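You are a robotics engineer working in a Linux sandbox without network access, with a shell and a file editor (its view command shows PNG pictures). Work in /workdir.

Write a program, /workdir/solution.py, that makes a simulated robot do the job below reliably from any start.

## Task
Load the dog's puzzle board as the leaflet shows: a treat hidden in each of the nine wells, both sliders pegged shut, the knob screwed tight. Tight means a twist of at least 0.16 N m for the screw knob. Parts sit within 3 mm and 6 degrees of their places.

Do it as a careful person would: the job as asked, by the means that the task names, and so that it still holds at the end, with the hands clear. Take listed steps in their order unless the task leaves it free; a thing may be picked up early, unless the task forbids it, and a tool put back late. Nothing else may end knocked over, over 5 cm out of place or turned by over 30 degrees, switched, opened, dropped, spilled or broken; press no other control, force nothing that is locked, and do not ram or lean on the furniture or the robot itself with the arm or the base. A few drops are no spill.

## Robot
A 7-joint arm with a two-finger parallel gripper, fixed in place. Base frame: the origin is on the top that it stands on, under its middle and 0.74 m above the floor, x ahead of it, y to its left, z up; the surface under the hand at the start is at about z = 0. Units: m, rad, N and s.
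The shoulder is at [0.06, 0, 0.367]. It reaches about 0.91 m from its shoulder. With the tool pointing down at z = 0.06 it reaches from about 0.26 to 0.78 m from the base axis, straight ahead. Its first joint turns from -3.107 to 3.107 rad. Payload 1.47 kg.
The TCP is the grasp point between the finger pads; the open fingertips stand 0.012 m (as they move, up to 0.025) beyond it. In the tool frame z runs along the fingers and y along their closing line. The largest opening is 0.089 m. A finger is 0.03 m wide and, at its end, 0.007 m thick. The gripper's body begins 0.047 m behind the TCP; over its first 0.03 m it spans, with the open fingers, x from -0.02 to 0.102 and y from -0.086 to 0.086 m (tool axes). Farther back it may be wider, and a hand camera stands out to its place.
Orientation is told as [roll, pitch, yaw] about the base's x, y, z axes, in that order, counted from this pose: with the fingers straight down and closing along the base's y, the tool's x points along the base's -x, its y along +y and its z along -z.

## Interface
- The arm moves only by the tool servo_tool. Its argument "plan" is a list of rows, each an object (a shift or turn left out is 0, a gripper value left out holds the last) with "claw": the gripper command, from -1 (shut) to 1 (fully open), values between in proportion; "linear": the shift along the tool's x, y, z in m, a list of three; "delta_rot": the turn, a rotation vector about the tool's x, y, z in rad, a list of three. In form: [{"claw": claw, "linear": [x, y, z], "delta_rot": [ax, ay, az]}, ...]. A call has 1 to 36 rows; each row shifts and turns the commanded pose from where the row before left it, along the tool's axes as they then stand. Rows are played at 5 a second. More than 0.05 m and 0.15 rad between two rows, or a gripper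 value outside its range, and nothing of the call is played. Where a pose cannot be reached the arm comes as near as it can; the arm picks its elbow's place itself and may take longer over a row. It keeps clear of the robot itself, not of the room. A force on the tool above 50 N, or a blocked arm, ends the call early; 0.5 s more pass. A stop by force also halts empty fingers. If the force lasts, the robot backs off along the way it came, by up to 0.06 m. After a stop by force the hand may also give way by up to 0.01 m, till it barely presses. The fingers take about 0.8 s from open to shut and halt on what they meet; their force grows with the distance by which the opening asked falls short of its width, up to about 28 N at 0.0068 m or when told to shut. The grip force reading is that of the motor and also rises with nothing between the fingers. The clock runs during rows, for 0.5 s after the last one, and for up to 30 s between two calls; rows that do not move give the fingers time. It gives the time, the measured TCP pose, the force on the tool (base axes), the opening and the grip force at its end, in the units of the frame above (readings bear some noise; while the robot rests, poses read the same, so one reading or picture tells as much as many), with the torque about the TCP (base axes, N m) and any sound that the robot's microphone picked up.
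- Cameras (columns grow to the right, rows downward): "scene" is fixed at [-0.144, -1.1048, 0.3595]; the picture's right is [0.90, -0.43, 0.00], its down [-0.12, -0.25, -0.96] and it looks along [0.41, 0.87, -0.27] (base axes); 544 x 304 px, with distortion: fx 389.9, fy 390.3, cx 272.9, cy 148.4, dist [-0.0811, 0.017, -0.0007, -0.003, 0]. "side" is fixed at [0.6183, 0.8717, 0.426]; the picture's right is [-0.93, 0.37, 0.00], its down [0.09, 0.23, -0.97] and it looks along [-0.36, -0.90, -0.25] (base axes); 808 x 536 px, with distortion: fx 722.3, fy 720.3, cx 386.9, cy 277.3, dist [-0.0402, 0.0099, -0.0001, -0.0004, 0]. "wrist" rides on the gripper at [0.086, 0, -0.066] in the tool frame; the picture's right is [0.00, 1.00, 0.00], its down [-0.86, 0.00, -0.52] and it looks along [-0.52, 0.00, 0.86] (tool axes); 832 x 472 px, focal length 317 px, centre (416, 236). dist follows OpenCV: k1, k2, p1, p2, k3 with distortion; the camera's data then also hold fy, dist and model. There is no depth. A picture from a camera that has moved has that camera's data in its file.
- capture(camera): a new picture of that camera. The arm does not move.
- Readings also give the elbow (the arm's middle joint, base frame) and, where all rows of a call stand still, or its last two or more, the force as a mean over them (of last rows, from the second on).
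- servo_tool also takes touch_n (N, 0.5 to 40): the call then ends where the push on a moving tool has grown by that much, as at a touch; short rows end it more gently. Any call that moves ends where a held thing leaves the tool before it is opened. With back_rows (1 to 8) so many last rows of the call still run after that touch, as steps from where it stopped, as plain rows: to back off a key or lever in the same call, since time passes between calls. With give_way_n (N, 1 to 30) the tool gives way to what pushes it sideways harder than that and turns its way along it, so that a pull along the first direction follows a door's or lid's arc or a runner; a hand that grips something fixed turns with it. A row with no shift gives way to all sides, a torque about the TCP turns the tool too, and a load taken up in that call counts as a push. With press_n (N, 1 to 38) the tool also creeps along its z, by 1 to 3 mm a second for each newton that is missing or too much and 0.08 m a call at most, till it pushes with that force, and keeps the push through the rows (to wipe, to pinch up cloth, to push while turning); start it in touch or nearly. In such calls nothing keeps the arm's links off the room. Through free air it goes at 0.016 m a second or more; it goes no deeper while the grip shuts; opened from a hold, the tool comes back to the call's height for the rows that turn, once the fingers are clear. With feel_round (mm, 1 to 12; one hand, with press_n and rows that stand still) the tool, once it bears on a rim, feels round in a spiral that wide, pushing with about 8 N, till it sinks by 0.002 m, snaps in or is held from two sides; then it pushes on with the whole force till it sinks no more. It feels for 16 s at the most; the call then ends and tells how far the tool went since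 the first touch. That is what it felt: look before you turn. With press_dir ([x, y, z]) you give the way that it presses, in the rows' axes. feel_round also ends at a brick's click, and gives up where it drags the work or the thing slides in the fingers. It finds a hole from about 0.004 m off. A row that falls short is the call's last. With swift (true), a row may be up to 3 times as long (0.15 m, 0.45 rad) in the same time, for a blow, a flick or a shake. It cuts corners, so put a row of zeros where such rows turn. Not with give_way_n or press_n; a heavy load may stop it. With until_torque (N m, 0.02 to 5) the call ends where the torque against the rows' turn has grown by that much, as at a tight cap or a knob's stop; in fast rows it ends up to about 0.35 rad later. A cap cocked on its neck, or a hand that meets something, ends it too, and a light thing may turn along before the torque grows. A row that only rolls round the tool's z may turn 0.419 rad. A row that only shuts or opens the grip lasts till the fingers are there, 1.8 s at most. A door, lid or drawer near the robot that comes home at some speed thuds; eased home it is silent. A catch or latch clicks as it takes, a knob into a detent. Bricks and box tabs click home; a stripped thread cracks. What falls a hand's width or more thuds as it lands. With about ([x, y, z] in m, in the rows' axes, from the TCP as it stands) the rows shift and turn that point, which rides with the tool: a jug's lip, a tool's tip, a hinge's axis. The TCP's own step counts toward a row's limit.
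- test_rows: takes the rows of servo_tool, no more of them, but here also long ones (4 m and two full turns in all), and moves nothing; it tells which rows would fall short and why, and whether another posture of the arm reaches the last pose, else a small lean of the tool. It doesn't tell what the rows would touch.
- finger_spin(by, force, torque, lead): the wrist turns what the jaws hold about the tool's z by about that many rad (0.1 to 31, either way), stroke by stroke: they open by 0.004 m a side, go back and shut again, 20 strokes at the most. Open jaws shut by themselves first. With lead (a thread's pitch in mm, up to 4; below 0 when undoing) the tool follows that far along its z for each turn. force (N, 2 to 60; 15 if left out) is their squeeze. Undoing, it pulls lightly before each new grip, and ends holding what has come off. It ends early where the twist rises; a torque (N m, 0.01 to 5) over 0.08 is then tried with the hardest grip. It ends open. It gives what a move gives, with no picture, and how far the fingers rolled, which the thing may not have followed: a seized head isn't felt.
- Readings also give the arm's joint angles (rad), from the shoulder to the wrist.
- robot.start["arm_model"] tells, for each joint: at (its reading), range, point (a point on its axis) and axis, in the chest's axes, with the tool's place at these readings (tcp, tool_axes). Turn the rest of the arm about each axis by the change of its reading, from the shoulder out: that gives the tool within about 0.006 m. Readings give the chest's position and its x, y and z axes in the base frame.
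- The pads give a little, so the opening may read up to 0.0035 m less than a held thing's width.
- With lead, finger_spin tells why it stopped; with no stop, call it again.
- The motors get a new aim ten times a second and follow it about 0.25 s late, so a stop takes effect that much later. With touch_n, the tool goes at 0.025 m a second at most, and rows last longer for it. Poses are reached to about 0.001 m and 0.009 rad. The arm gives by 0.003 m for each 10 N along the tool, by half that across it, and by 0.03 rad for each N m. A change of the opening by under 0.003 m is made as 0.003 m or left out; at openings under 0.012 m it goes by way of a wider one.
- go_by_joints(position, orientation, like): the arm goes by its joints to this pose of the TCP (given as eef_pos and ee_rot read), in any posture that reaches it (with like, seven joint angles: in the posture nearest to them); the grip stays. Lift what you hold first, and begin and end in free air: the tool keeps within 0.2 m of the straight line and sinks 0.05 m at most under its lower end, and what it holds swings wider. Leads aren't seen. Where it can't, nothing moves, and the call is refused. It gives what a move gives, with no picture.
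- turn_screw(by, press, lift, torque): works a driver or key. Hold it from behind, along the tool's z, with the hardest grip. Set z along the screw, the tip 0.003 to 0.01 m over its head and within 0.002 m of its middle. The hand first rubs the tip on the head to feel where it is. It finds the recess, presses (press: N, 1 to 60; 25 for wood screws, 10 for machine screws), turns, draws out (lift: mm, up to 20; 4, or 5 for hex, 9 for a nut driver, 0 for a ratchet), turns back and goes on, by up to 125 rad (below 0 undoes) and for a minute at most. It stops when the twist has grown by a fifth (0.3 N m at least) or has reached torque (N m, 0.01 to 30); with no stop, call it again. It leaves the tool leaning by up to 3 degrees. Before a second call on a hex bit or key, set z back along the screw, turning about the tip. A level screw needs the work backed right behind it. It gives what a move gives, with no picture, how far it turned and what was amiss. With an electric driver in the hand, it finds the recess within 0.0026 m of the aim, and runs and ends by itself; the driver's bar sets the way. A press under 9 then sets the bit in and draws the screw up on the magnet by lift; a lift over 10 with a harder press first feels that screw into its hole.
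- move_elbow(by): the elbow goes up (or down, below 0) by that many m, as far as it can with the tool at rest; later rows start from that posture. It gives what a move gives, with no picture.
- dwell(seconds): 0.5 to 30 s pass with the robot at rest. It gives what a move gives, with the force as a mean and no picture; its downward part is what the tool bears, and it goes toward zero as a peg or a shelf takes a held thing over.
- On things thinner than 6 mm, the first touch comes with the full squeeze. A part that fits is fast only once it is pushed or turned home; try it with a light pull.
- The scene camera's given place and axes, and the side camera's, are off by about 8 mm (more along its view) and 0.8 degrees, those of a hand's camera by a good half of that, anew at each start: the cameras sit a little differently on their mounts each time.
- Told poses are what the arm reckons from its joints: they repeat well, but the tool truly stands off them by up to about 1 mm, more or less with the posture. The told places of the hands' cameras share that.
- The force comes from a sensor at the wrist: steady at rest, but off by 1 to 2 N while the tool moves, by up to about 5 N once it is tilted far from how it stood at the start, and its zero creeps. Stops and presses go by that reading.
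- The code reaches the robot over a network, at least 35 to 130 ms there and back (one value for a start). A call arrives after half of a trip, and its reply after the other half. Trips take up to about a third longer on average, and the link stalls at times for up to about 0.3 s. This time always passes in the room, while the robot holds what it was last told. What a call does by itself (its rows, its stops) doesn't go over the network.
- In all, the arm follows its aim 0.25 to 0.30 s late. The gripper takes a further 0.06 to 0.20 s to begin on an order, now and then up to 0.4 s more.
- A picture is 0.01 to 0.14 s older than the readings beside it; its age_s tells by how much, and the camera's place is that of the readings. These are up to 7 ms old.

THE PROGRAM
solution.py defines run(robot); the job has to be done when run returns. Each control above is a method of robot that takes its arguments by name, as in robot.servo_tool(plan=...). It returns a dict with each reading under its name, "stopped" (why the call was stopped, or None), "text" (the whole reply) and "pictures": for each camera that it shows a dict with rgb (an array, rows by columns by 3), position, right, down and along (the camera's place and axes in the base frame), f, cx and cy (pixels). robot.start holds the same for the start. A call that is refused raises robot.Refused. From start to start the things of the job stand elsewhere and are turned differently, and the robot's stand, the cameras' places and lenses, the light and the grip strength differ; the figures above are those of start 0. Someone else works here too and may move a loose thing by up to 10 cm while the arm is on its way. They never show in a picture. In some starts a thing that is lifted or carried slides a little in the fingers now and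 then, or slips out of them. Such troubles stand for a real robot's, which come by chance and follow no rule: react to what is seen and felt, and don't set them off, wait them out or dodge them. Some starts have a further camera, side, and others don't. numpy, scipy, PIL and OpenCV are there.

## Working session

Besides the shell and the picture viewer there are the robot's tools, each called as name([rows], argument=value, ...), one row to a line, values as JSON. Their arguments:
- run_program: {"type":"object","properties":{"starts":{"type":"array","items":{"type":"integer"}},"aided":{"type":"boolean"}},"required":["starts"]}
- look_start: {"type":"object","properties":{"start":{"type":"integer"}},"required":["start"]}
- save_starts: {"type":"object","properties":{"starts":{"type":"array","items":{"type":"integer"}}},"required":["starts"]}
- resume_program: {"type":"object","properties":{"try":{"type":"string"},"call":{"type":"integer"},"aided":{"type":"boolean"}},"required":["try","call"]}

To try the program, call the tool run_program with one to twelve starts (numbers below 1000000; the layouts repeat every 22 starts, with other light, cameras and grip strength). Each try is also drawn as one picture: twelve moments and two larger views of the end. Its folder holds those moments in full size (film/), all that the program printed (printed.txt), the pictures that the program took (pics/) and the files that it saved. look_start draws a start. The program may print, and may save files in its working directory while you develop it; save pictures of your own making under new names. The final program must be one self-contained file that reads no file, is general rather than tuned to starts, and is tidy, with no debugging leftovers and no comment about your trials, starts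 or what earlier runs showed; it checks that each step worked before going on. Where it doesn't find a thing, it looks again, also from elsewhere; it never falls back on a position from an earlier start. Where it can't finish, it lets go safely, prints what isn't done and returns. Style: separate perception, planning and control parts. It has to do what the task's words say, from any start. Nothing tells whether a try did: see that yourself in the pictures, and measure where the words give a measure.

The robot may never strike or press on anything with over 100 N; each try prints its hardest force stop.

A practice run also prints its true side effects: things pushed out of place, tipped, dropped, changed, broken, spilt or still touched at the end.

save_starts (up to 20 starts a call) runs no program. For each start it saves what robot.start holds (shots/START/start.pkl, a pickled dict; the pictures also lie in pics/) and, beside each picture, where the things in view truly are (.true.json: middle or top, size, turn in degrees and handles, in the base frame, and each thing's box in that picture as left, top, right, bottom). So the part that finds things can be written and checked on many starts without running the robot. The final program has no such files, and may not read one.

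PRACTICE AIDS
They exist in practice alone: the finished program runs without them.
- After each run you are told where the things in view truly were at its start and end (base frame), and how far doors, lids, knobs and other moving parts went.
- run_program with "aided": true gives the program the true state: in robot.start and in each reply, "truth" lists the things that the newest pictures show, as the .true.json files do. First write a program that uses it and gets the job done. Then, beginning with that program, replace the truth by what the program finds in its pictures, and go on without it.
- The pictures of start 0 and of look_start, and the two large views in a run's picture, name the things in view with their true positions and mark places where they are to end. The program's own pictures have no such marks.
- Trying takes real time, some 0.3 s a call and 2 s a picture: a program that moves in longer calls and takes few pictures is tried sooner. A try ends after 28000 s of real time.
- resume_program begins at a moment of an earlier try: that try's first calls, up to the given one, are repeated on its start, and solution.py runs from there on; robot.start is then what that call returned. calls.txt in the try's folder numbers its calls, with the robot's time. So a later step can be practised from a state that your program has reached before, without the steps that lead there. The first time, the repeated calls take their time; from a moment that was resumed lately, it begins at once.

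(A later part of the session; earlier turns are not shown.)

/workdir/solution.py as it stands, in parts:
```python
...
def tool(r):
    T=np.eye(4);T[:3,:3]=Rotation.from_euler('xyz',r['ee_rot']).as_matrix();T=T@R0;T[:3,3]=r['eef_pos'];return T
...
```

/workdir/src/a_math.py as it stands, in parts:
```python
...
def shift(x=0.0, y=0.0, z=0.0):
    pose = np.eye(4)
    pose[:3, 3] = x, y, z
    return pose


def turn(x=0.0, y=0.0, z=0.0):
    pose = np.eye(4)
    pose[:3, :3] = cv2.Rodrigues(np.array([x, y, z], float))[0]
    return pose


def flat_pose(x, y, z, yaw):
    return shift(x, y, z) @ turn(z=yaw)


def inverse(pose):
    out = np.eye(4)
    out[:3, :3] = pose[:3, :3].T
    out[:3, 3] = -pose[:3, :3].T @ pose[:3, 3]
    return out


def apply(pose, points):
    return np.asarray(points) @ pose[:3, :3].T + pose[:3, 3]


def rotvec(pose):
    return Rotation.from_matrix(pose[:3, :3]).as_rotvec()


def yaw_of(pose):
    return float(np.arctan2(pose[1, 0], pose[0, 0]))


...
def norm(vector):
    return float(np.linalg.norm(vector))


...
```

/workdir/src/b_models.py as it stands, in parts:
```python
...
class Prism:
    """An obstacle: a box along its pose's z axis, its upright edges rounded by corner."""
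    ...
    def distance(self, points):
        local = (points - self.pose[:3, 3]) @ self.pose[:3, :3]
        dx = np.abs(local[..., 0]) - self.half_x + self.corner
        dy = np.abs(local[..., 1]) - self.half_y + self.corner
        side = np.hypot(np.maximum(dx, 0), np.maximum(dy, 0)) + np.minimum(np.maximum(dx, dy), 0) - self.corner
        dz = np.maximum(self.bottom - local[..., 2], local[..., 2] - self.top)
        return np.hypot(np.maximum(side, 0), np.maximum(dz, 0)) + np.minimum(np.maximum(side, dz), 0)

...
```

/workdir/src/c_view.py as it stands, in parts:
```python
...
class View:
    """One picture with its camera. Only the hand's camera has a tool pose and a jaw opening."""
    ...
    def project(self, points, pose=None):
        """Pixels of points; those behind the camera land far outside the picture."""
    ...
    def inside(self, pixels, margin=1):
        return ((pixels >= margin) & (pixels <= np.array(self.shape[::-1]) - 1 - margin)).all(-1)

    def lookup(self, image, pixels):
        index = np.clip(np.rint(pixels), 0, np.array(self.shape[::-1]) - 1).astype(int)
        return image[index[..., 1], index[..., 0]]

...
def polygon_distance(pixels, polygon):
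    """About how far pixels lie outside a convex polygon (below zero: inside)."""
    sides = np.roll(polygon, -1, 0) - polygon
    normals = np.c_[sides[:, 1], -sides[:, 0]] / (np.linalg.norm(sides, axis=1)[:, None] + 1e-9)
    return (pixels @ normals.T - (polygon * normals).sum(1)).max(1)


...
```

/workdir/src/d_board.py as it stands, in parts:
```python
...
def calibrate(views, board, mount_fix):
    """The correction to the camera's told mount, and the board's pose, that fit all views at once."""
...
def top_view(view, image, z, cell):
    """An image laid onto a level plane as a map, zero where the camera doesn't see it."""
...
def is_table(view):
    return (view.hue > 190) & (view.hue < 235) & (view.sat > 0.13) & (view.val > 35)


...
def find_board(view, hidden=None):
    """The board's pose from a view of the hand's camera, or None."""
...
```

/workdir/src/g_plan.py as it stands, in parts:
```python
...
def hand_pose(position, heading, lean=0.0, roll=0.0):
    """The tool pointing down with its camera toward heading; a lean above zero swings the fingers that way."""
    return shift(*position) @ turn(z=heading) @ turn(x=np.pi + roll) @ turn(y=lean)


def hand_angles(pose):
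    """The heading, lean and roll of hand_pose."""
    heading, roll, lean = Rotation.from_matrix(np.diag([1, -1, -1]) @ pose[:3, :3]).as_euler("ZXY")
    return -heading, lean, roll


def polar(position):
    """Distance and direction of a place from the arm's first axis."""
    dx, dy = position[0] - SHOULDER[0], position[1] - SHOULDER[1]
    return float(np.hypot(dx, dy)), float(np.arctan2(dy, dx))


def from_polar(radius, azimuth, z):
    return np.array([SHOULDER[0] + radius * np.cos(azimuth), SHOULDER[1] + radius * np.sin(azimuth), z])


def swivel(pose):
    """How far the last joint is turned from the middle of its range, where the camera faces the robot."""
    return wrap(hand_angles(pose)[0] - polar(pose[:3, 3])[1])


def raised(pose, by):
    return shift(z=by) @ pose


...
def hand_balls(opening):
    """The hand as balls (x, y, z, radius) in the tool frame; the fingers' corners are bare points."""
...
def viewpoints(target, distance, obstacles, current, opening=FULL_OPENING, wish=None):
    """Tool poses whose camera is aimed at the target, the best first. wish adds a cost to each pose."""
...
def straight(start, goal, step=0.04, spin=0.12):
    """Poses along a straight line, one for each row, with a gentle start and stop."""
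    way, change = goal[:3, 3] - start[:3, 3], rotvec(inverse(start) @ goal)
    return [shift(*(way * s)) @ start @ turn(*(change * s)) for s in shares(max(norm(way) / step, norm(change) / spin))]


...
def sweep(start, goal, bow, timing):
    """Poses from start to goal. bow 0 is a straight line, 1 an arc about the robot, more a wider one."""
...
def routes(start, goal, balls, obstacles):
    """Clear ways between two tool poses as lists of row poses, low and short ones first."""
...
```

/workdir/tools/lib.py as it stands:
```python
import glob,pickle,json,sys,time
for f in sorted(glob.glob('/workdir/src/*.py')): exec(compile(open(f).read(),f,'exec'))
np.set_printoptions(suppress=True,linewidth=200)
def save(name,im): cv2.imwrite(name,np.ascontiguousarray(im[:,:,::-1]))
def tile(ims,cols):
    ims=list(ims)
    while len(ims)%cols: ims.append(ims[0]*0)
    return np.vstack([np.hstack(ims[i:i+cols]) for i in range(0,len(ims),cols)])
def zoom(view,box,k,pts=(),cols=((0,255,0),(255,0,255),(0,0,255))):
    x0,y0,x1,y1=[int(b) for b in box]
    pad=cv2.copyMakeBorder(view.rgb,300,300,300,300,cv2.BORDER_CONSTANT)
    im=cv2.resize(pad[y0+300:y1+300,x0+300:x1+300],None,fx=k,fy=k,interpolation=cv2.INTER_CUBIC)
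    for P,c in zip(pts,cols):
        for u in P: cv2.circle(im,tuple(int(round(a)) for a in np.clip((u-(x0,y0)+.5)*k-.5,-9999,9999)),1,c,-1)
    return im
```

```bash
cd /workdir; cat >> src/d_board.py <<'E'


def is_paper(view):
    pale = (view.sat < 0.24) & ~is_table(view) & (view.val > 0.45 * np.percentile(view.val, 97))
    return cv2.morphologyEx(pale.astype(np.uint8), cv2.MORPH_CLOSE, np.ones((15, 15), np.uint8)) > 0


def find_leaflet(views, board):
    """The pose of the middle of the leaflet's foot, or None. Its face leans back toward its y."""
    across, along = (a.ravel() for a in np.meshgrid(np.linspace(-0.95, 0.95, 9), np.linspace(0.04, 0.96, 6)))
    edge = np.linspace(0.05, 0.95, 9)
    around = np.vstack([np.c_[2 * edge - 1, 0 * edge + z] for z in (-0.04, 1.04)]
                       + [np.c_[0 * edge + x, edge] for x in (-1.05, 1.05)])
    flat = np.vstack([np.c_[across, along], around]) * (LEAFLET_HALF_WIDTH, LEAFLET_LENGTH)
    points = apply(turn(x=-LEAFLET_LEAN), np.c_[flat[:, 0], 0 * flat[:, 0], flat[:, 1]])
    on_face = np.arange(len(points)) < len(across)
    papers = [is_paper(view) for view in views]

    def scores(trials):
        poses = np.array([board @ flat_pose(x, y, 0, yaw) for x, y, yaw in trials])
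        world = points @ poses[:, :3, :3].transpose(0, 2, 1) + poses[:, None, :3, 3]
        total = np.zeros(len(poses))
        for view, paper in zip(views, papers):
            pixels = view.project(world)
            seen, white = view.inside(pixels) & ~view.lookup(view.fingers, pixels), view.lookup(paper, pixels)
            total += (seen * np.where(on_face, np.where(white, 1, -1), np.where(white, -1, 0))).sum(1)
        return total

    best, value = np.array([0.0, 0.24, 0.0]), 0
    for span, counts in (((0.36, 0.18, 0.8), (19, 13, 13)), ((0.05, 0.04, 0.16), (9, 9, 9)), ((0.015, 0.012, 0.04), (7, 7, 7))):
        trials = best + np.array(list(itertools.product(*(np.linspace(-s, s, n) for s, n in zip(span, counts)))))
        total = scores(trials)
        best, value = trials[total >= total.max()].mean(0), total.max()
    return board @ flat_pose(best[0], best[1], 0, best[2]) if value > 0.4 * len(across) else None


def find_table(views, board, cell=0.01):
    """The outline of the table as far as it was seen, and those points of it that lie on a true edge."""
    maps = [(top_view(v, is_table(v), 0, cell), top_view(v, np.ones(v.shape), 0, cell)[0]) for v in views]
    grid = maps[0][0][1]
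    blue, seen = sum(m[0][0] for m in maps) > 0, sum(m[1] for m in maps) > 0
    blue |= BOARD_BODY[0].at(board).distance(grid) < 0.02
    solid = cv2.morphologyEx(blue.astype(np.uint8), cv2.MORPH_OPEN, np.ones((3, 3), np.uint8))
    labels = cv2.connectedComponents(solid)[1]
    table = labels == labels.flat[np.linalg.norm(grid - board[:3, 3], axis=-1).argmin()]
    outline = cv2.convexHull(grid[table][:, :2].astype(np.float32))[:, 0].astype(float)
    surrounded = cv2.erode(seen.astype(np.uint8), np.ones((7, 7), np.uint8)) > 0
    border = grid[table & surrounded][:, :2]
    return outline, border[polygon_distance(border, outline) > -cell]


def find_wall(outline, border, board):
    """The wall along the table's edge behind the board as an obstacle, or None if that edge wasn't seen."""
    best, wall = 15, None
    for yaw in yaw_of(board) + np.linspace(-0.6, 0.6, 49):
        back = np.array([-np.sin(yaw), np.cos(yaw)])
        depth = (outline @ back).max()
        count = (border @ back > depth - 0.012).sum()
        if count > best:
            best, wall = count, Prism(flat_pose(*(back * (depth + 0.5)), 0, yaw), 3.0, 0.5, 0.0, 2.0)
    return wall
E
cat > src/h_control.py <<'E'


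# =============================================================================
# Control: the arm, the jaws and the hand's camera
# =============================================================================

class Setback(Exception):
    """A step went wrong in a way that another attempt may mend."""


class Arm:
    """Turns poses into the robot's rows and keeps its latest readings."""

    def __init__(self, robot):
        self.robot = robot
        self.mount_fix = None
        self.read(robot.start)
        self.aim = self.tool

    def read(self, reply):
        self.reply = reply
        self.tool = shift(*reply["eef_pos"])
        self.tool[:3, :3] = Rotation.from_euler("xyz", reply["ee_rot"]).as_matrix() @ np.diag([-1.0, 1.0, -1.0])
        self.opening = reply["opening"]
        self.force = np.array(reply["contact_force"], float)
        self.stopped = reply["stopped"]

    def rows(self, poses):
        steps = [inverse(a) @ b for a, b in zip([self.aim] + poses, poses)]
        return [{"linear": step[:3, 3].tolist(), "delta_rot": rotvec(step).tolist()} for step in steps]

    def can_follow(self, poses):
        stride = int(np.ceil(len(poses) / 36))
        return "every row is in reach" in self.robot.test_rows(plan=self.rows(poses[::-stride][::-1]))["text"]

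    def follow(self, poses, opening=None, **options):
        """Plays the poses as rows. Tells whether the tool got to the last one unhindered."""
        for first in range(0, len(poses), 36):
            plan = self.rows(poses[first:first + 36])
            if opening is not None:
                plan[0]["claw"] = float(np.clip(2 * opening / FULL_OPENING - 1, -1, 1))
            self.read(self.robot.servo_tool(plan=plan, **options))
            self.aim = poses[first:first + 36][-1]
            error = inverse(self.aim) @ self.tool
            astray = norm(error[:3, 3]) > 0.004 or norm(rotvec(error)) > 0.03
            if self.stopped or astray or "press_n" in options:
                self.aim = self.tool
            if self.stopped or astray:
                return False
        return True

    def line(self, goal, step=0.04, **options):
        return self.follow(straight(self.aim, goal, step), **options)

    def jaws(self, opening):
        self.follow([self.aim], opening)

    def change_posture(self, goal):
        """Goes to the goal by the joints, ending with the elbow up and the last joint near its middle."""
        angles = Rotation.from_matrix(goal[:3, :3] @ np.diag([-1.0, 1.0, -1.0])).as_euler("xyz")
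        like = [polar(goal[:3, 3])[1], -0.3, 0.0, 2.2, 0.0, 1.0, -swivel(goal)]
        self.read(self.robot.go_by_joints(position=goal[:3, 3].tolist(), orientation=angles.tolist(), like=like))
        self.aim = goal if gap(goal, self.tool) < 0.003 and not self.stopped else self.tool

    def look(self):
        return View(self.robot.capture(camera="wrist")["pictures"]["wrist"], self.opening, self.mount_fix)
E
cat > src/i_job.py <<'E'


# =============================================================================
# The job
# =============================================================================

class Scene:
    """What is known about the table."""

    def __init__(self):
        self.board = self.leaflet = self.wall = self.table = None
        self.things = []

    def obstacles(self, but=None):
        found = [TABLE, ROBOT_PLATE, ROBOT_FOOT, ROBOT_COLUMN]
        found += [] if self.board is None else [body.at(self.board) for body in BOARD_BODY]
        found += [] if self.leaflet is None else [LEAFLET_BODY.at(self.leaflet)]
        found += [] if self.wall is None else [self.wall]
        return found + [body.at(t.pose) for t in self.things if t is not but for body in t.kind.bodies]


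class Job:
    def __init__(self, robot):
        self.arm = Arm(robot)
        self.scene = Scene()

    def travel(self, goal, balls=None, obstacles=None, opening=None):
        balls = hand_balls(self.arm.opening) if balls is None else balls
        obstacles = self.scene.obstacles() if obstacles is None else obstacles
        for way in itertools.islice(routes(self.arm.aim, goal, balls, obstacles), 0, 24, 2):
            if self.arm.can_follow(way):
                if not self.arm.follow(way, opening):
                    raise Setback(f"the arm stopped on its way: {self.arm.stopped}")
                return True
        return False

    def look_at(self, target, distance, wish=None):
        for pose in viewpoints(np.asarray(target, float), distance, self.scene.obstacles(), self.arm.aim, wish=wish)[:6]:
            if self.travel(pose):
                return self.arm.look()
        return None

    def overview(self):
        arm, scene = self.arm, self.scene
        radius, azimuth = polar(arm.tool[:3, 3])
        arm.line(raised(arm.aim, max(0.0, 0.40 - arm.tool[2, 3])))
        arm.change_posture(hand_pose(from_polar(0.42, azimuth, 0.40), azimuth, 0.3))
        views = [arm.look()]
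        board = find_board(views[-1])
        for change in (0.5, 1.0, -0.4):
            if board is not None:
                break
            a = azimuth - change * np.sign(azimuth)
            arm.follow(sweep(arm.aim, hand_pose(from_polar(0.42, a, 0.40), a, 0.3), 1, (0, 1)))
            views.append(arm.look())
            board = find_board(views[-1])
        print('board',board[:2,3],np.degrees(yaw_of(board)),len(views))
        for x in (0.22, -0.22):
            a = polar(apply(board, (x, 0.1, 0)))[1]
            r = np.clip(polar(apply(board, (x, 0.1, 0)))[0], 0.42, 0.55)
            arm.follow(sweep(arm.aim, hand_pose(from_polar(r, a, 0.40), a, 0.4), 1, (0, 1)))
            views.append(arm.look())
        board = next((b for b in map(find_board, views[::-1]) if b is not None), board)
        scene.board = board
        scene.leaflet = find_leaflet(views, board)
        scene.table, border = find_table(views, board)
        scene.wall = find_wall(scene.table, border, board)
        print('leaflet',None if scene.leaflet is None else (scene.leaflet[:2,3],np.degrees(yaw_of(scene.leaflet))),'wall',None if scene.wall is None else (norm(scene.wall.pose[:2,3])-.5,np.degrees(yaw_of(scene.wall.pose))))
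        close = []
        for sw, lean in ((-1.6, 0.0), (0.0, 0.0), (0.0, 0.5), (1.6, 0.0)):
            v = self.look_at(apply(board, (0, 0, BOARD_TOP)), 0.25, lambda p: 3 * abs(swivel(p) - sw) + 6 * abs(hand_angles(p)[1] - lean))
            print('cal',arm.reply['joint angles'],arm.tool[:3,3])
            close += [v] if v else []
        b, fix, agree = calibrate(close, find_board(close[1]) if find_board(close[1]) is not None else board, np.eye(4))
        print(b[:2,3],np.degrees(yaw_of(b)),fix[:3,3]*1e3,rotvec(fix)*1e3,np.round(agree,2))
        arm.mount_fix = fix
        scene.board = b
        for p,d in (((-0.31, 0.03, 0),.3), ((0.30, 0.07, 0),.3), ((0.30, -0.08, 0),.3), ((0.45, 0.0, 0),.3)):
            self.look_at(apply(b, p), d)
            print('view',arm.reply['joint angles'],arm.tool[:3,3])


def run(robot):
    Job(robot).overview()
E
cat > tools/devtail.py <<'E'


# ---- development only ----
import pickle as _pickle, time as _time, traceback as _tb
np.set_printoptions(suppress=True, linewidth=200, precision=4)
_run = run
_LOG = []
_look = Arm.look
def _logged_look(self):
    v = _look(self)
    _LOG.append(dict(told=v.told, fix=self.mount_fix, opening=self.opening, focal=v.focal, jpg=cv2.imencode('.png', v.rgb)[1], clock=self.reply['clock'], call=self.robot.n, truth=self.robot.truth,
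                     board=getattr(_JOB[0].scene, 'board', None) if _JOB else None))
    return v
Arm.look = _logged_look
_JOB = []
_init = Job.__init__
def _logged_init(self, robot):
    _init(self, robot); _JOB.append(self)
Job.__init__ = _logged_init
class _Spy:
    def __init__(s, r):
        s.r = r; s.start = r.start; s.Refused = r.Refused; s.n = 0; s.f = open('trace.txt', 'w'); s.truth = None
    def __getattr__(s, name):
        def call(**k):
            s.n += 1
            try: r = getattr(s.r, name)(**k)
            except s.r.Refused as e:
                s.f.write(f'{s.n} {name} REFUSED {e}\n'); s.f.flush(); raise
            s.truth = r.get('truth')
            a = {x: (len(y) if x == 'plan' else y) for x, y in k.items()}
            if 'plan' in k and 'claw' in k['plan'][0]: a['claw'] = round(k['plan'][0]['claw'], 2)
            t = ' | '.join(l for l in r['text'].split('\n') if not l.startswith(('chest', 'elbow', 'joints allow')))
            s.f.write(f"{s.n} {name} {a} -> {'pic %d' % len(_LOG) if name == 'capture' else t}\n"); s.f.flush()
            return r
        return call
def run(robot):
    import builtins
    spy = _Spy(robot); t0 = _time.time(); c0 = _time.process_time()
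    def p(*a): builtins.print(f'[{spy.n} p{len(_LOG) - 1}]', *a); spy.f.write('### ' + ' '.join(map(str, a)) + '\n')
    globals()['print'] = p
    try: _run(spy)
    except Exception: builtins.print(_tb.format_exc())
    finally:
        _pickle.dump(_LOG, open('views.pkl', 'wb'))
        builtins.print('real', round(_time.time() - t0), 'cpu', round(_time.process_time() - c0))
E
cat > tools/build.sh <<'E'
#!/bin/bash
cd /workdir; cat src/*.py > solution.py
[ "$1" = final ] || cat tools/devtail.py >> solution.py
python3 -c "import ast;ast.parse(open('solution.py').read())" && wc -l solution.py
E
chmod +x tools/build.sh; tools/build.sh
cat >> tools/lib.py <<'E'
def load(run,idx=None,fix='own'):
    L=pickle.load(open(run+'/views.pkl','rb'));out=[]
    last=L[-1]['fix']
    for i,d in enumerate(L):
        if idx is not None and i not in idx: out.append(None);continue
        T=d['told'];v=View(dict(rgb=cv2.imdecode(d['jpg'],1),right=T[:3,0],down=T[:3,1],along=T[:3,2],position=T[:3,3],f=d['focal'][0],cx=416.,cy=236.),d['opening'],d['fix'] if fix=='own' else last)
        v.info=d;out.append(v)
    return out
E
```

```text
880 solution.py
```

run_program(starts=[7,8], aided=true)

```text
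start 7: the program ran to its end; ended at 14 s after 9 calls; force stops 1, the hardest at 61 N; side effects: none; picture: runs/007_start7/film.png
truly, at the start (base frame, m): puzzle board middle [0.349, -0.311, 0.031], turned -4.0 degrees; liver treat middle [0.006, -0.45, 0.012], turned -25.0 degrees; liver treat middle [0.051, -0.461, 0.012], turned -8.0 degrees; liver treat middle [0.096, -0.471, 0.012], turned -14.0 degrees; liver treat middle [0.017, -0.405, 0.012], turned -20.0 degrees; liver treat middle [0.062, -0.416, 0.012], turned -3.0 degrees; liver treat middle [0.107, -0.427, 0.012], turned -9.0 degrees; liver treat middle [0.028, -0.36, 0.012], turned -15.0 degrees; liver treat middle [0.073, -0.371, 0.012], turned -21.0 degrees; liver treat middle [0.118, -0.382, 0.012], turned -4.0 degrees; cover cup middle [0.575, -0.1, 0.024], turned 83.0 degrees; cover cup middle [0.644, -0.063, 0.024], turned 104.0 degrees; cover cup middle [0.724, -0.117, 0.024], turned 121.0 degrees; bone block middle [0.605, -0.269, 0.013], turned 0.0 degrees; bone block middle [0.689, -0.283, 0.013], turned -7.0 degrees; slider lid middle [0.577, -0.449, 0.016], turned -6.0 degrees
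truly, at the end (base frame, m): puzzle board middle [0.349, -0.311, 0.031], turned -4.0 degrees; liver treat middle [0.006, -0.45, 0.012], turned -25.0 degrees; liver treat middle [0.051, -0.461, 0.012], turned -8.0 degrees; liver treat middle [0.096, -0.471, 0.012], turned -14.0 degrees; liver treat middle [0.017, -0.405, 0.012], turned -20.0 degrees; liver treat middle [0.062, -0.416, 0.012], turned -3.0 degrees; liver treat middle [0.107, -0.427, 0.012], turned -9.0 degrees; liver treat middle [0.028, -0.36, 0.012], turned -15.0 degrees; liver treat middle [0.073, -0.371, 0.012], turned -21.0 degrees; liver treat middle [0.118, -0.382, 0.012], turned -4.0 degrees; cover cup middle [0.575, -0.1, 0.024], turned 83.0 degrees; cover cup middle [0.644, -0.063, 0.024], turned 104.0 degrees; cover cup middle [0.724, -0.117, 0.024], turned 121.0 degrees; bone block middle [0.605, -0.269, 0.013], turned 0.0 degrees; bone block middle [0.689, -0.283, 0.013], turned -7.0 degrees; slider lid middle [0.577, -0.449, 0.016], turned -6.0 degrees
Traceback (most recent call last):
  File "solution.py", line 876, in run
    try: _run(spy)
         ~~~~^^^^^
  File "solution.py", line 835, in run
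    Job(robot).overview()
    ~~~~~~~~~~~~~~~~~~~^^
  File "solution.py", line 808, in overview
    print('board',board[:2,3],np.degrees(yaw_of(board)),len(views))
                  ~~~~~^^^^^^
TypeError: 'NoneType' object is not subscriptable

real 13 cpu 2

start 8: the program ran to its end; ended at 41 s after 31 calls; force stops 0; side effects: none; picture: runs/007_start8/film.png
truly, at the start (base frame, m): puzzle board middle [0.238, -0.169, 0.031], turned -89.0 degrees; liver treat middle [0.169, 0.223, 0.012], turned -107.0 degrees; liver treat middle [0.164, 0.177, 0.012], turned -90.0 degrees; liver treat middle [0.159, 0.131, 0.012], turned -96.0 degrees; liver treat middle [0.215, 0.218, 0.012], turned -102.0 degrees; liver treat middle [0.21, 0.172, 0.012], turned -85.0 degrees; liver treat middle [0.205, 0.126, 0.012], turned -91.0 degrees; liver treat middle [0.26, 0.213, 0.012], turned -97.0 degrees; liver treat middle [0.255, 0.167, 0.012], turned -103.0 degrees; liver treat middle [0.251, 0.122, 0.012], turned -86.0 degrees; cover cup middle [0.431, -0.38, 0.024], turned 2.0 degrees; cover cup middle [0.433, -0.448, 0.024], turned -34.0 degrees; cover cup middle [0.397, -0.55, 0.024], turned 17.0 degrees; bone block middle [0.276, -0.409, 0.013], turned -103.0 degrees; bone block middle [0.27, -0.513, 0.013], turned -98.0 degrees; slider lid middle [0.093, -0.377, 0.016], turned -57.0 degrees
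truly, at the end (base frame, m): puzzle board middle [0.238, -0.169, 0.031], turned -89.0 degrees; liver treat middle [0.169, 0.223, 0.012], turned -107.0 degrees; liver treat middle [0.164, 0.177, 0.012], turned -90.0 degrees; liver treat middle [0.159, 0.131, 0.012], turned -96.0 degrees; liver treat middle [0.215, 0.218, 0.012], turned -102.0 degrees; liver treat middle [0.21, 0.172, 0.012], turned -85.0 degrees; liver treat middle [0.205, 0.126, 0.012], turned -91.0 degrees; liver treat middle [0.26, 0.213, 0.012], turned -97.0 degrees; liver treat middle [0.255, 0.167, 0.012], turned -103.0 degrees; liver treat middle [0.251, 0.122, 0.012], turned -86.0 degrees; cover cup middle [0.431, -0.38, 0.024], turned 2.0 degrees; cover cup middle [0.433, -0.448, 0.024], turned -34.0 degrees; cover cup middle [0.397, -0.55, 0.024], turned 17.0 degrees; bone block middle [0.276, -0.409, 0.013], turned -103.0 degrees; bone block middle [0.27, -0.513, 0.013], turned -98.0 degrees; slider lid middle [0.093, -0.377, 0.016], turned -57.0 degrees
[3 p0] board [ 0.2343 -0.1709] -88.78090532441773 1
[7 p2] leaflet (array([ 0.4941, -0.0653]), np.float64(-94.12851141230541)) wall (0.7218936547602111, np.float64(-90.21329981224478))
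[10 p3] cal [-0.757, -0.616, -0.25, 3.019, -0.216, 0.738, 1.815] [ 0.1969 -0.1926  0.1849]
[13 p4] cal [-0.246, -0.426, -0.599, 2.852, -0.372, 0.684, 0.274] [ 0.2651 -0.2013  0.1847]
[16 p5] cal [-0.466, -0.75, -0.497, 3.107, -0.585, 0.588, 0.375] [ 0.2436 -0.18    0.1905]
[19 p6] cal [0.084, -0.792, -0.843, 2.979, -0.744, 0.909, -1.119] [ 0.2551 -0.1333  0.1844]
[19 p6] [ 0.2391 -0.1693] -89.65690201470427 [ 3.0885 -0.9059  8.9531] [  2.5871 -12.1849   6.1706] [0.93 0.98 0.99 0.98]
[22 p7] view [0.899, -0.873, -1.112, 2.979, -0.309, 0.822, -1.559] [0.2772 0.1016 0.1984]
[25 p8] view [0.618, -0.614, -1.906, 2.367, -0.243, 0.312, -0.942] [ 0.2714 -0.4587  0.198 ]
[28 p9] view [0.079, -0.593, -1.723, 2.536, -0.236, 0.3, -1.002] [ 0.1255 -0.4493  0.1983]
[31 p10] view [0.857, -0.747, -2.203, 1.95, -0.284, 0.407, -0.817] [ 0.2065 -0.5986  0.1976]
real 33 cpu 3
```

```bash
cd /workdir; cut -c1-400 runs/007_start7/trace.txt; python3 - <<'E'
import cv2
a=cv2.imread('/workdir/runs/007_start7/film.png');print(a.shape);cv2.imwrite('/tmp/a.png',cv2.resize(a,None,fx=.75,fy=.75,interpolation=cv2.INTER_AREA))
E
```

```text
1 servo_tool {'plan': 3} -> clock: 1.2 | eef_pos: [0.4362, -0.1069, 0.4007] | ee_rot: [0.0, -0.002, 0.0] | contact_force: [-0.3, 0.1, 0.0] | wrist_torque: [-0.01, -0.04, -0.01] | opening: 0.0888 | grip_force: 0.0 | joint angles: [-0.752, -0.328, 0.408, 2.133, 0.134, 1.312, 2.745]
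2 go_by_joints {'position': [0.4641546696591672, -0.11427599482257608, 0.4], 'orientation': [2.220446049250313e-16, 0.30000000000000004, 2.8660328099919177], 'like': [-0.2755598435978753, -0.3, 0.0, 2.2, 0.0, 1.0, np.float64(-0.0)]} -> clock: 5.2 | eef_pos: [0.4641, -0.1149, 0.4004] | ee_rot: [0.0, 0.297, 2.868] | contact_force: [0.0, 0.0, -0.1] | wrist_torque: [0.0, -0.02, 0.0] | opening: 0.0888 
3 capture {'camera': 'wrist'} -> pic 0
4 servo_tool {'plan': 6} -> clock: 7.7 | eef_pos: [0.4696, 0.0934, 0.4004] | ee_rot: [-0.002, 0.299, -2.92] | contact_force: [-0.1, -0.2, 0.0] | wrist_torque: [0.02, -0.03, 0.0] | opening: 0.0888 | grip_force: 0.0 | joint angles: [-0.096, -0.447, 0.276, 2.337, 0.166, 0.942, -0.129]
5 capture {'camera': 'wrist'} -> pic 1
6 servo_tool {'plan': 6} -> clock: 9.8 | eef_pos: [0.4379, 0.1843, 0.4032] | ee_rot: [-0.065, 0.309, -2.672] | contact_force: [0.5, -1.0, -0.1] | wrist_torque: [0.06, 0.01, 0.0] | opening: 0.0888 | grip_force: 0.0 | joint angles: [0.035, -0.457, 0.325, 2.33, 0.295, 0.963, -0.264] | stops so far: 1, the hardest at 61 N | stopped in row 5: the force on the tool passed its limit at 61 N (the readings
7 capture {'camera': 'wrist'} -> pic 2
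8 servo_tool {'plan': 13} -> clock: 13.8 | eef_pos: [0.3827, -0.2624, 0.4081] | ee_rot: [0.016, 0.32, 2.459] | contact_force: [0.6, 0.9, 0.2] | wrist_torque: [-0.11, 0.06, -0.03] | opening: 0.0832 | grip_force: 0.1 | joint angles: [-0.579, -0.463, -0.08, 2.351, -0.073, 0.934, 0.061] | stops so far: 1, the hardest at 61 N
9 capture {'camera': 'wrist'} -> pic 3
(1000, 1280, 3)
```

View /tmp/a.png

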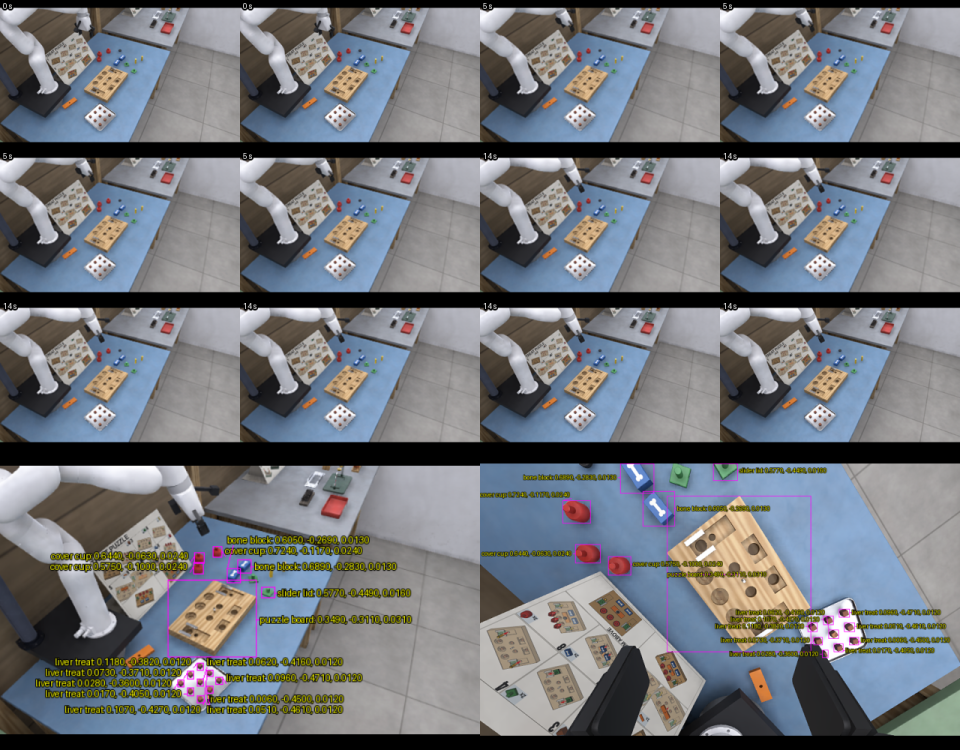

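```bash
cd /workdir && ls && wc -l src/*.py tools/*.py && cat tools/build.sh && cat src/a_math.py src/b_models.py
```

```text
pics
runs
shots
solution.py
src
start0
tools
  110 src/a_math.py
   83 src/b_models.py
  128 src/c_view.py
  199 src/d_board.py
  165 src/g_plan.py
   66 src/h_control.py
   84 src/i_job.py
   45 tools/devtail.py
   23 tools/lib.py
   10 tools/m2.py
   19 tools/m3.py
   25 tools/m4.py
   14 tools/m5.py
   58 tools/m6.py
   11 tools/m7.py
   86 tools/measure_board.py
    9 tools/tile.py
 1135 total
#!/bin/bash
cd /workdir; cat src/*.py > solution.py
[ "$1" = final ] || cat tools/devtail.py >> solution.py
python3 -c "import ast;ast.parse(open('solution.py').read())" && wc -l solution.py
"""Loads the dog's treat puzzle in the order that its leaflet shows.

Parts of this file: geometry, models, perception, planning, control, the job.
Poses are 4 x 4 matrices in the base frame; units are m, rad and N.
"""
import itertools
from dataclasses import dataclass, field

import cv2
import numpy as np
from scipy.ndimage import map_coordinates
from scipy.spatial.transform import Rotation

# =============================================================================
# Geometry
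# =============================================================================

UP = np.array([0.0, 0.0, 1.0])


def shift(x=0.0, y=0.0, z=0.0):
    pose = np.eye(4)
    pose[:3, 3] = x, y, z
    return pose


def turn(x=0.0, y=0.0, z=0.0):
    pose = np.eye(4)
    pose[:3, :3] = cv2.Rodrigues(np.array([x, y, z], float))[0]
    return pose


def flat_pose(x, y, z, yaw):
    return shift(x, y, z) @ turn(z=yaw)


def inverse(pose):
    out = np.eye(4)
    out[:3, :3] = pose[:3, :3].T
    out[:3, 3] = -pose[:3, :3].T @ pose[:3, 3]
    return out


def apply(pose, points):
    return np.asarray(points) @ pose[:3, :3].T + pose[:3, 3]


def rotvec(pose):
    return Rotation.from_matrix(pose[:3, :3]).as_rotvec()


def yaw_of(pose):
    return float(np.arctan2(pose[1, 0], pose[0, 0]))


def tilt_of(pose):
    """The angle between the pose's z axis and straight up."""
    return float(np.arccos(np.clip(pose[2, 2], -1, 1)))


def wrap(angle, period=2 * np.pi):
    return (angle + period / 2) % period - period / 2


def norm(vector):
    return float(np.linalg.norm(vector))


def gap(a, b):
    """The level distance between two poses."""
    return norm(a[:2, 3] - b[:2, 3])


def ring(radius, z, count=36):
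    angles = np.arange(count) * 2 * np.pi / count
    return np.c_[radius * np.cos(angles), radius * np.sin(angles), np.full(count, z)]


def lathe(*profile):
    """The corners of a convex turned body, from (radius, z) pairs."""
    return np.vstack([ring(radius, z) for radius, z in profile])


def cuboid(xs, ys, zs):
    return np.array(list(itertools.product(xs, ys, zs)), float)


def bevelled_box(half_x, half_y, height, bevel):
    """The corners of a box that stands on z = 0 and has its edges broken."""
    cuts = bevel * (1 - np.eye(3))
    return np.vstack([cuboid((cx - half_x, half_x - cx), (cy - half_y, half_y - cy), (cz, height - cz))
                      for cx, cy, cz in cuts])


def box_distance(points, low, high):
    """Signed distance from points to a box with its edges along the axes."""
    out = np.maximum(np.asarray(low) - points, points - np.asarray(high))
    return np.linalg.norm(np.maximum(out, 0), axis=-1) + np.minimum(out.max(axis=-1), 0)


def robust_fit(residuals, size, scale, spread, rounds=4):
    """Gauss-Newton from zero with Cauchy weights; spread is each unknown's prior deviation."""
    x, spread = np.zeros(size), np.asarray(spread, float)
    for _ in range(rounds):
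        r = residuals(x)
        jac = np.stack([(residuals(x + 1e-5 * e) - r) / 1e-5 for e in np.eye(size)], axis=1)
        weight = 1 / (1 + (r / scale) ** 2)
        normal = jac.T @ (jac * weight[:, None]) + np.diag(spread ** -2)
        x -= np.linalg.solve(normal, jac.T @ (weight * r) + x / spread ** 2)
    return x


# =============================================================================
# Models: the robot's hand, the board and the parts
# =============================================================================

WORK_AREA = ((-0.35, 1.0), (-0.95, 0.95))
CAMERA_MOUNT = shift(0.0863, 0, -0.0665) @ turn(y=-0.5433) @ turn(z=np.pi / 2)
FULL_OPENING = 0.0889


def tip_reach(opening):
    """How far the fingertips stand beyond the TCP: the fingers swing on 55 mm links."""
    return float(np.sqrt(0.055 ** 2 - (0.0355 - (FULL_OPENING - opening) / 2) ** 2) - 0.030)


def finger_hulls(opening):
    """The fingers as the camera sees them, as convex bodies in the tool frame."""
    inner, tip, hulls = opening / 2, tip_reach(opening), []
    for s in (-1, 1):
        def slab(half_x, near, far, front, back):
            return cuboid((-half_x, half_x), (s * (inner + near), s * (inner + far)), (tip - front, tip - back))

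        hulls += [slab(0.015, 0, 0.007, 0.0005, 0.045), slab(0.015, 0.005, 0.0105, 0.014, 0.055),
                  np.vstack([slab(0.02, 0.004, 0.018, 0.034, 0.065),
                             cuboid((-0.015, 0.015), (s * 0.02, s * (inner + 0.046)), (tip - 0.075,))])]
    return hulls


BOARD_HALF = (0.160, 0.105)
BOARD_TOP = 0.037
MIDDLE_WELLS = ((-0.036, -0.004), (0.036, -0.004))
CUP_SEATS = ((-0.064, 0.066), (0.0, 0.066), (0.064, 0.066))
POCKETS = ((-0.045, -0.068), (0.045, -0.068))
CHANNELS = (-0.126, 0.126)
CHANNEL_ENDS = (-0.0569, 0.0529)
CHANNEL_FLOOR, POCKET_FLOOR, CUP_FLOOR = 0.027, 0.029, 0.026
RAIL_TOP = 0.0398
POST = (0.0, -0.004)
POST_TOP = 0.062

LEAFLET_HALF_WIDTH, LEAFLET_LENGTH, LEAFLET_LEAN = 0.210, 0.302, 0.52


@dataclass
class Prism:
    """An obstacle: a box along its pose's z axis, its upright edges rounded by corner."""
    pose: np.ndarray
    half_x: float
    half_y: float
    bottom: float
    top: float
    corner: float = 0.0

    def distance(self, points):
        local = (points - self.pose[:3, 3]) @ self.pose[:3, :3]
        dx = np.abs(local[..., 0]) - self.half_x + self.corner
        dy = np.abs(local[..., 1]) - self.half_y + self.corner
        side = np.hypot(np.maximum(dx, 0), np.maximum(dy, 0)) + np.minimum(np.maximum(dx, dy), 0) - self.corner
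        dz = np.maximum(self.bottom - local[..., 2], local[..., 2] - self.top)
        return np.hypot(np.maximum(side, 0), np.maximum(dz, 0)) + np.minimum(np.maximum(side, dz), 0)

    def at(self, pose):
        return Prism(pose @ self.pose, self.half_x, self.half_y, self.bottom, self.top, self.corner)

    def corners(self):
        if self.corner:
            return apply(self.pose, lathe((self.half_x, self.bottom), (self.half_x, self.top)))
        return apply(self.pose, cuboid((-self.half_x, self.half_x), (-self.half_y, self.half_y), (self.bottom, self.top)))


def cylinder(radius, bottom, top, x=0.0, y=0.0):
    return Prism(shift(x, y), radius, radius, bottom, top, radius)


SHOULDER = np.array([0.06, 0.0, 0.367])
TABLE = Prism(np.eye(4), 3.0, 3.0, -1.0, 0.0)
ROBOT_PLATE = Prism(shift(-0.02, 0.045), 0.155, 0.176, 0.066, 0.099)
ROBOT_FOOT = cylinder(0.12, 0.0, 0.07)
ROBOT_COLUMN = cylinder(0.065, 0.10, 0.30, *SHOULDER[:2])
BOARD_BODY = [Prism(np.eye(4), *BOARD_HALF, 0.0, BOARD_TOP), cylinder(0.004, BOARD_TOP, POST_TOP, *POST)] + [
    Prism(shift(x + side * 0.022, 0.032), 0.006, 0.026, BOARD_TOP, RAIL_TOP) for x in CHANNELS for side in (-1, 1)]
LEAFLET_BODY = Prism(turn(x=-LEAFLET_LEAN) @ shift(y=0.04), LEAFLET_HALF_WIDTH + 0.008, 0.046, -0.01, LEAFLET_LENGTH + 0.008)
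```

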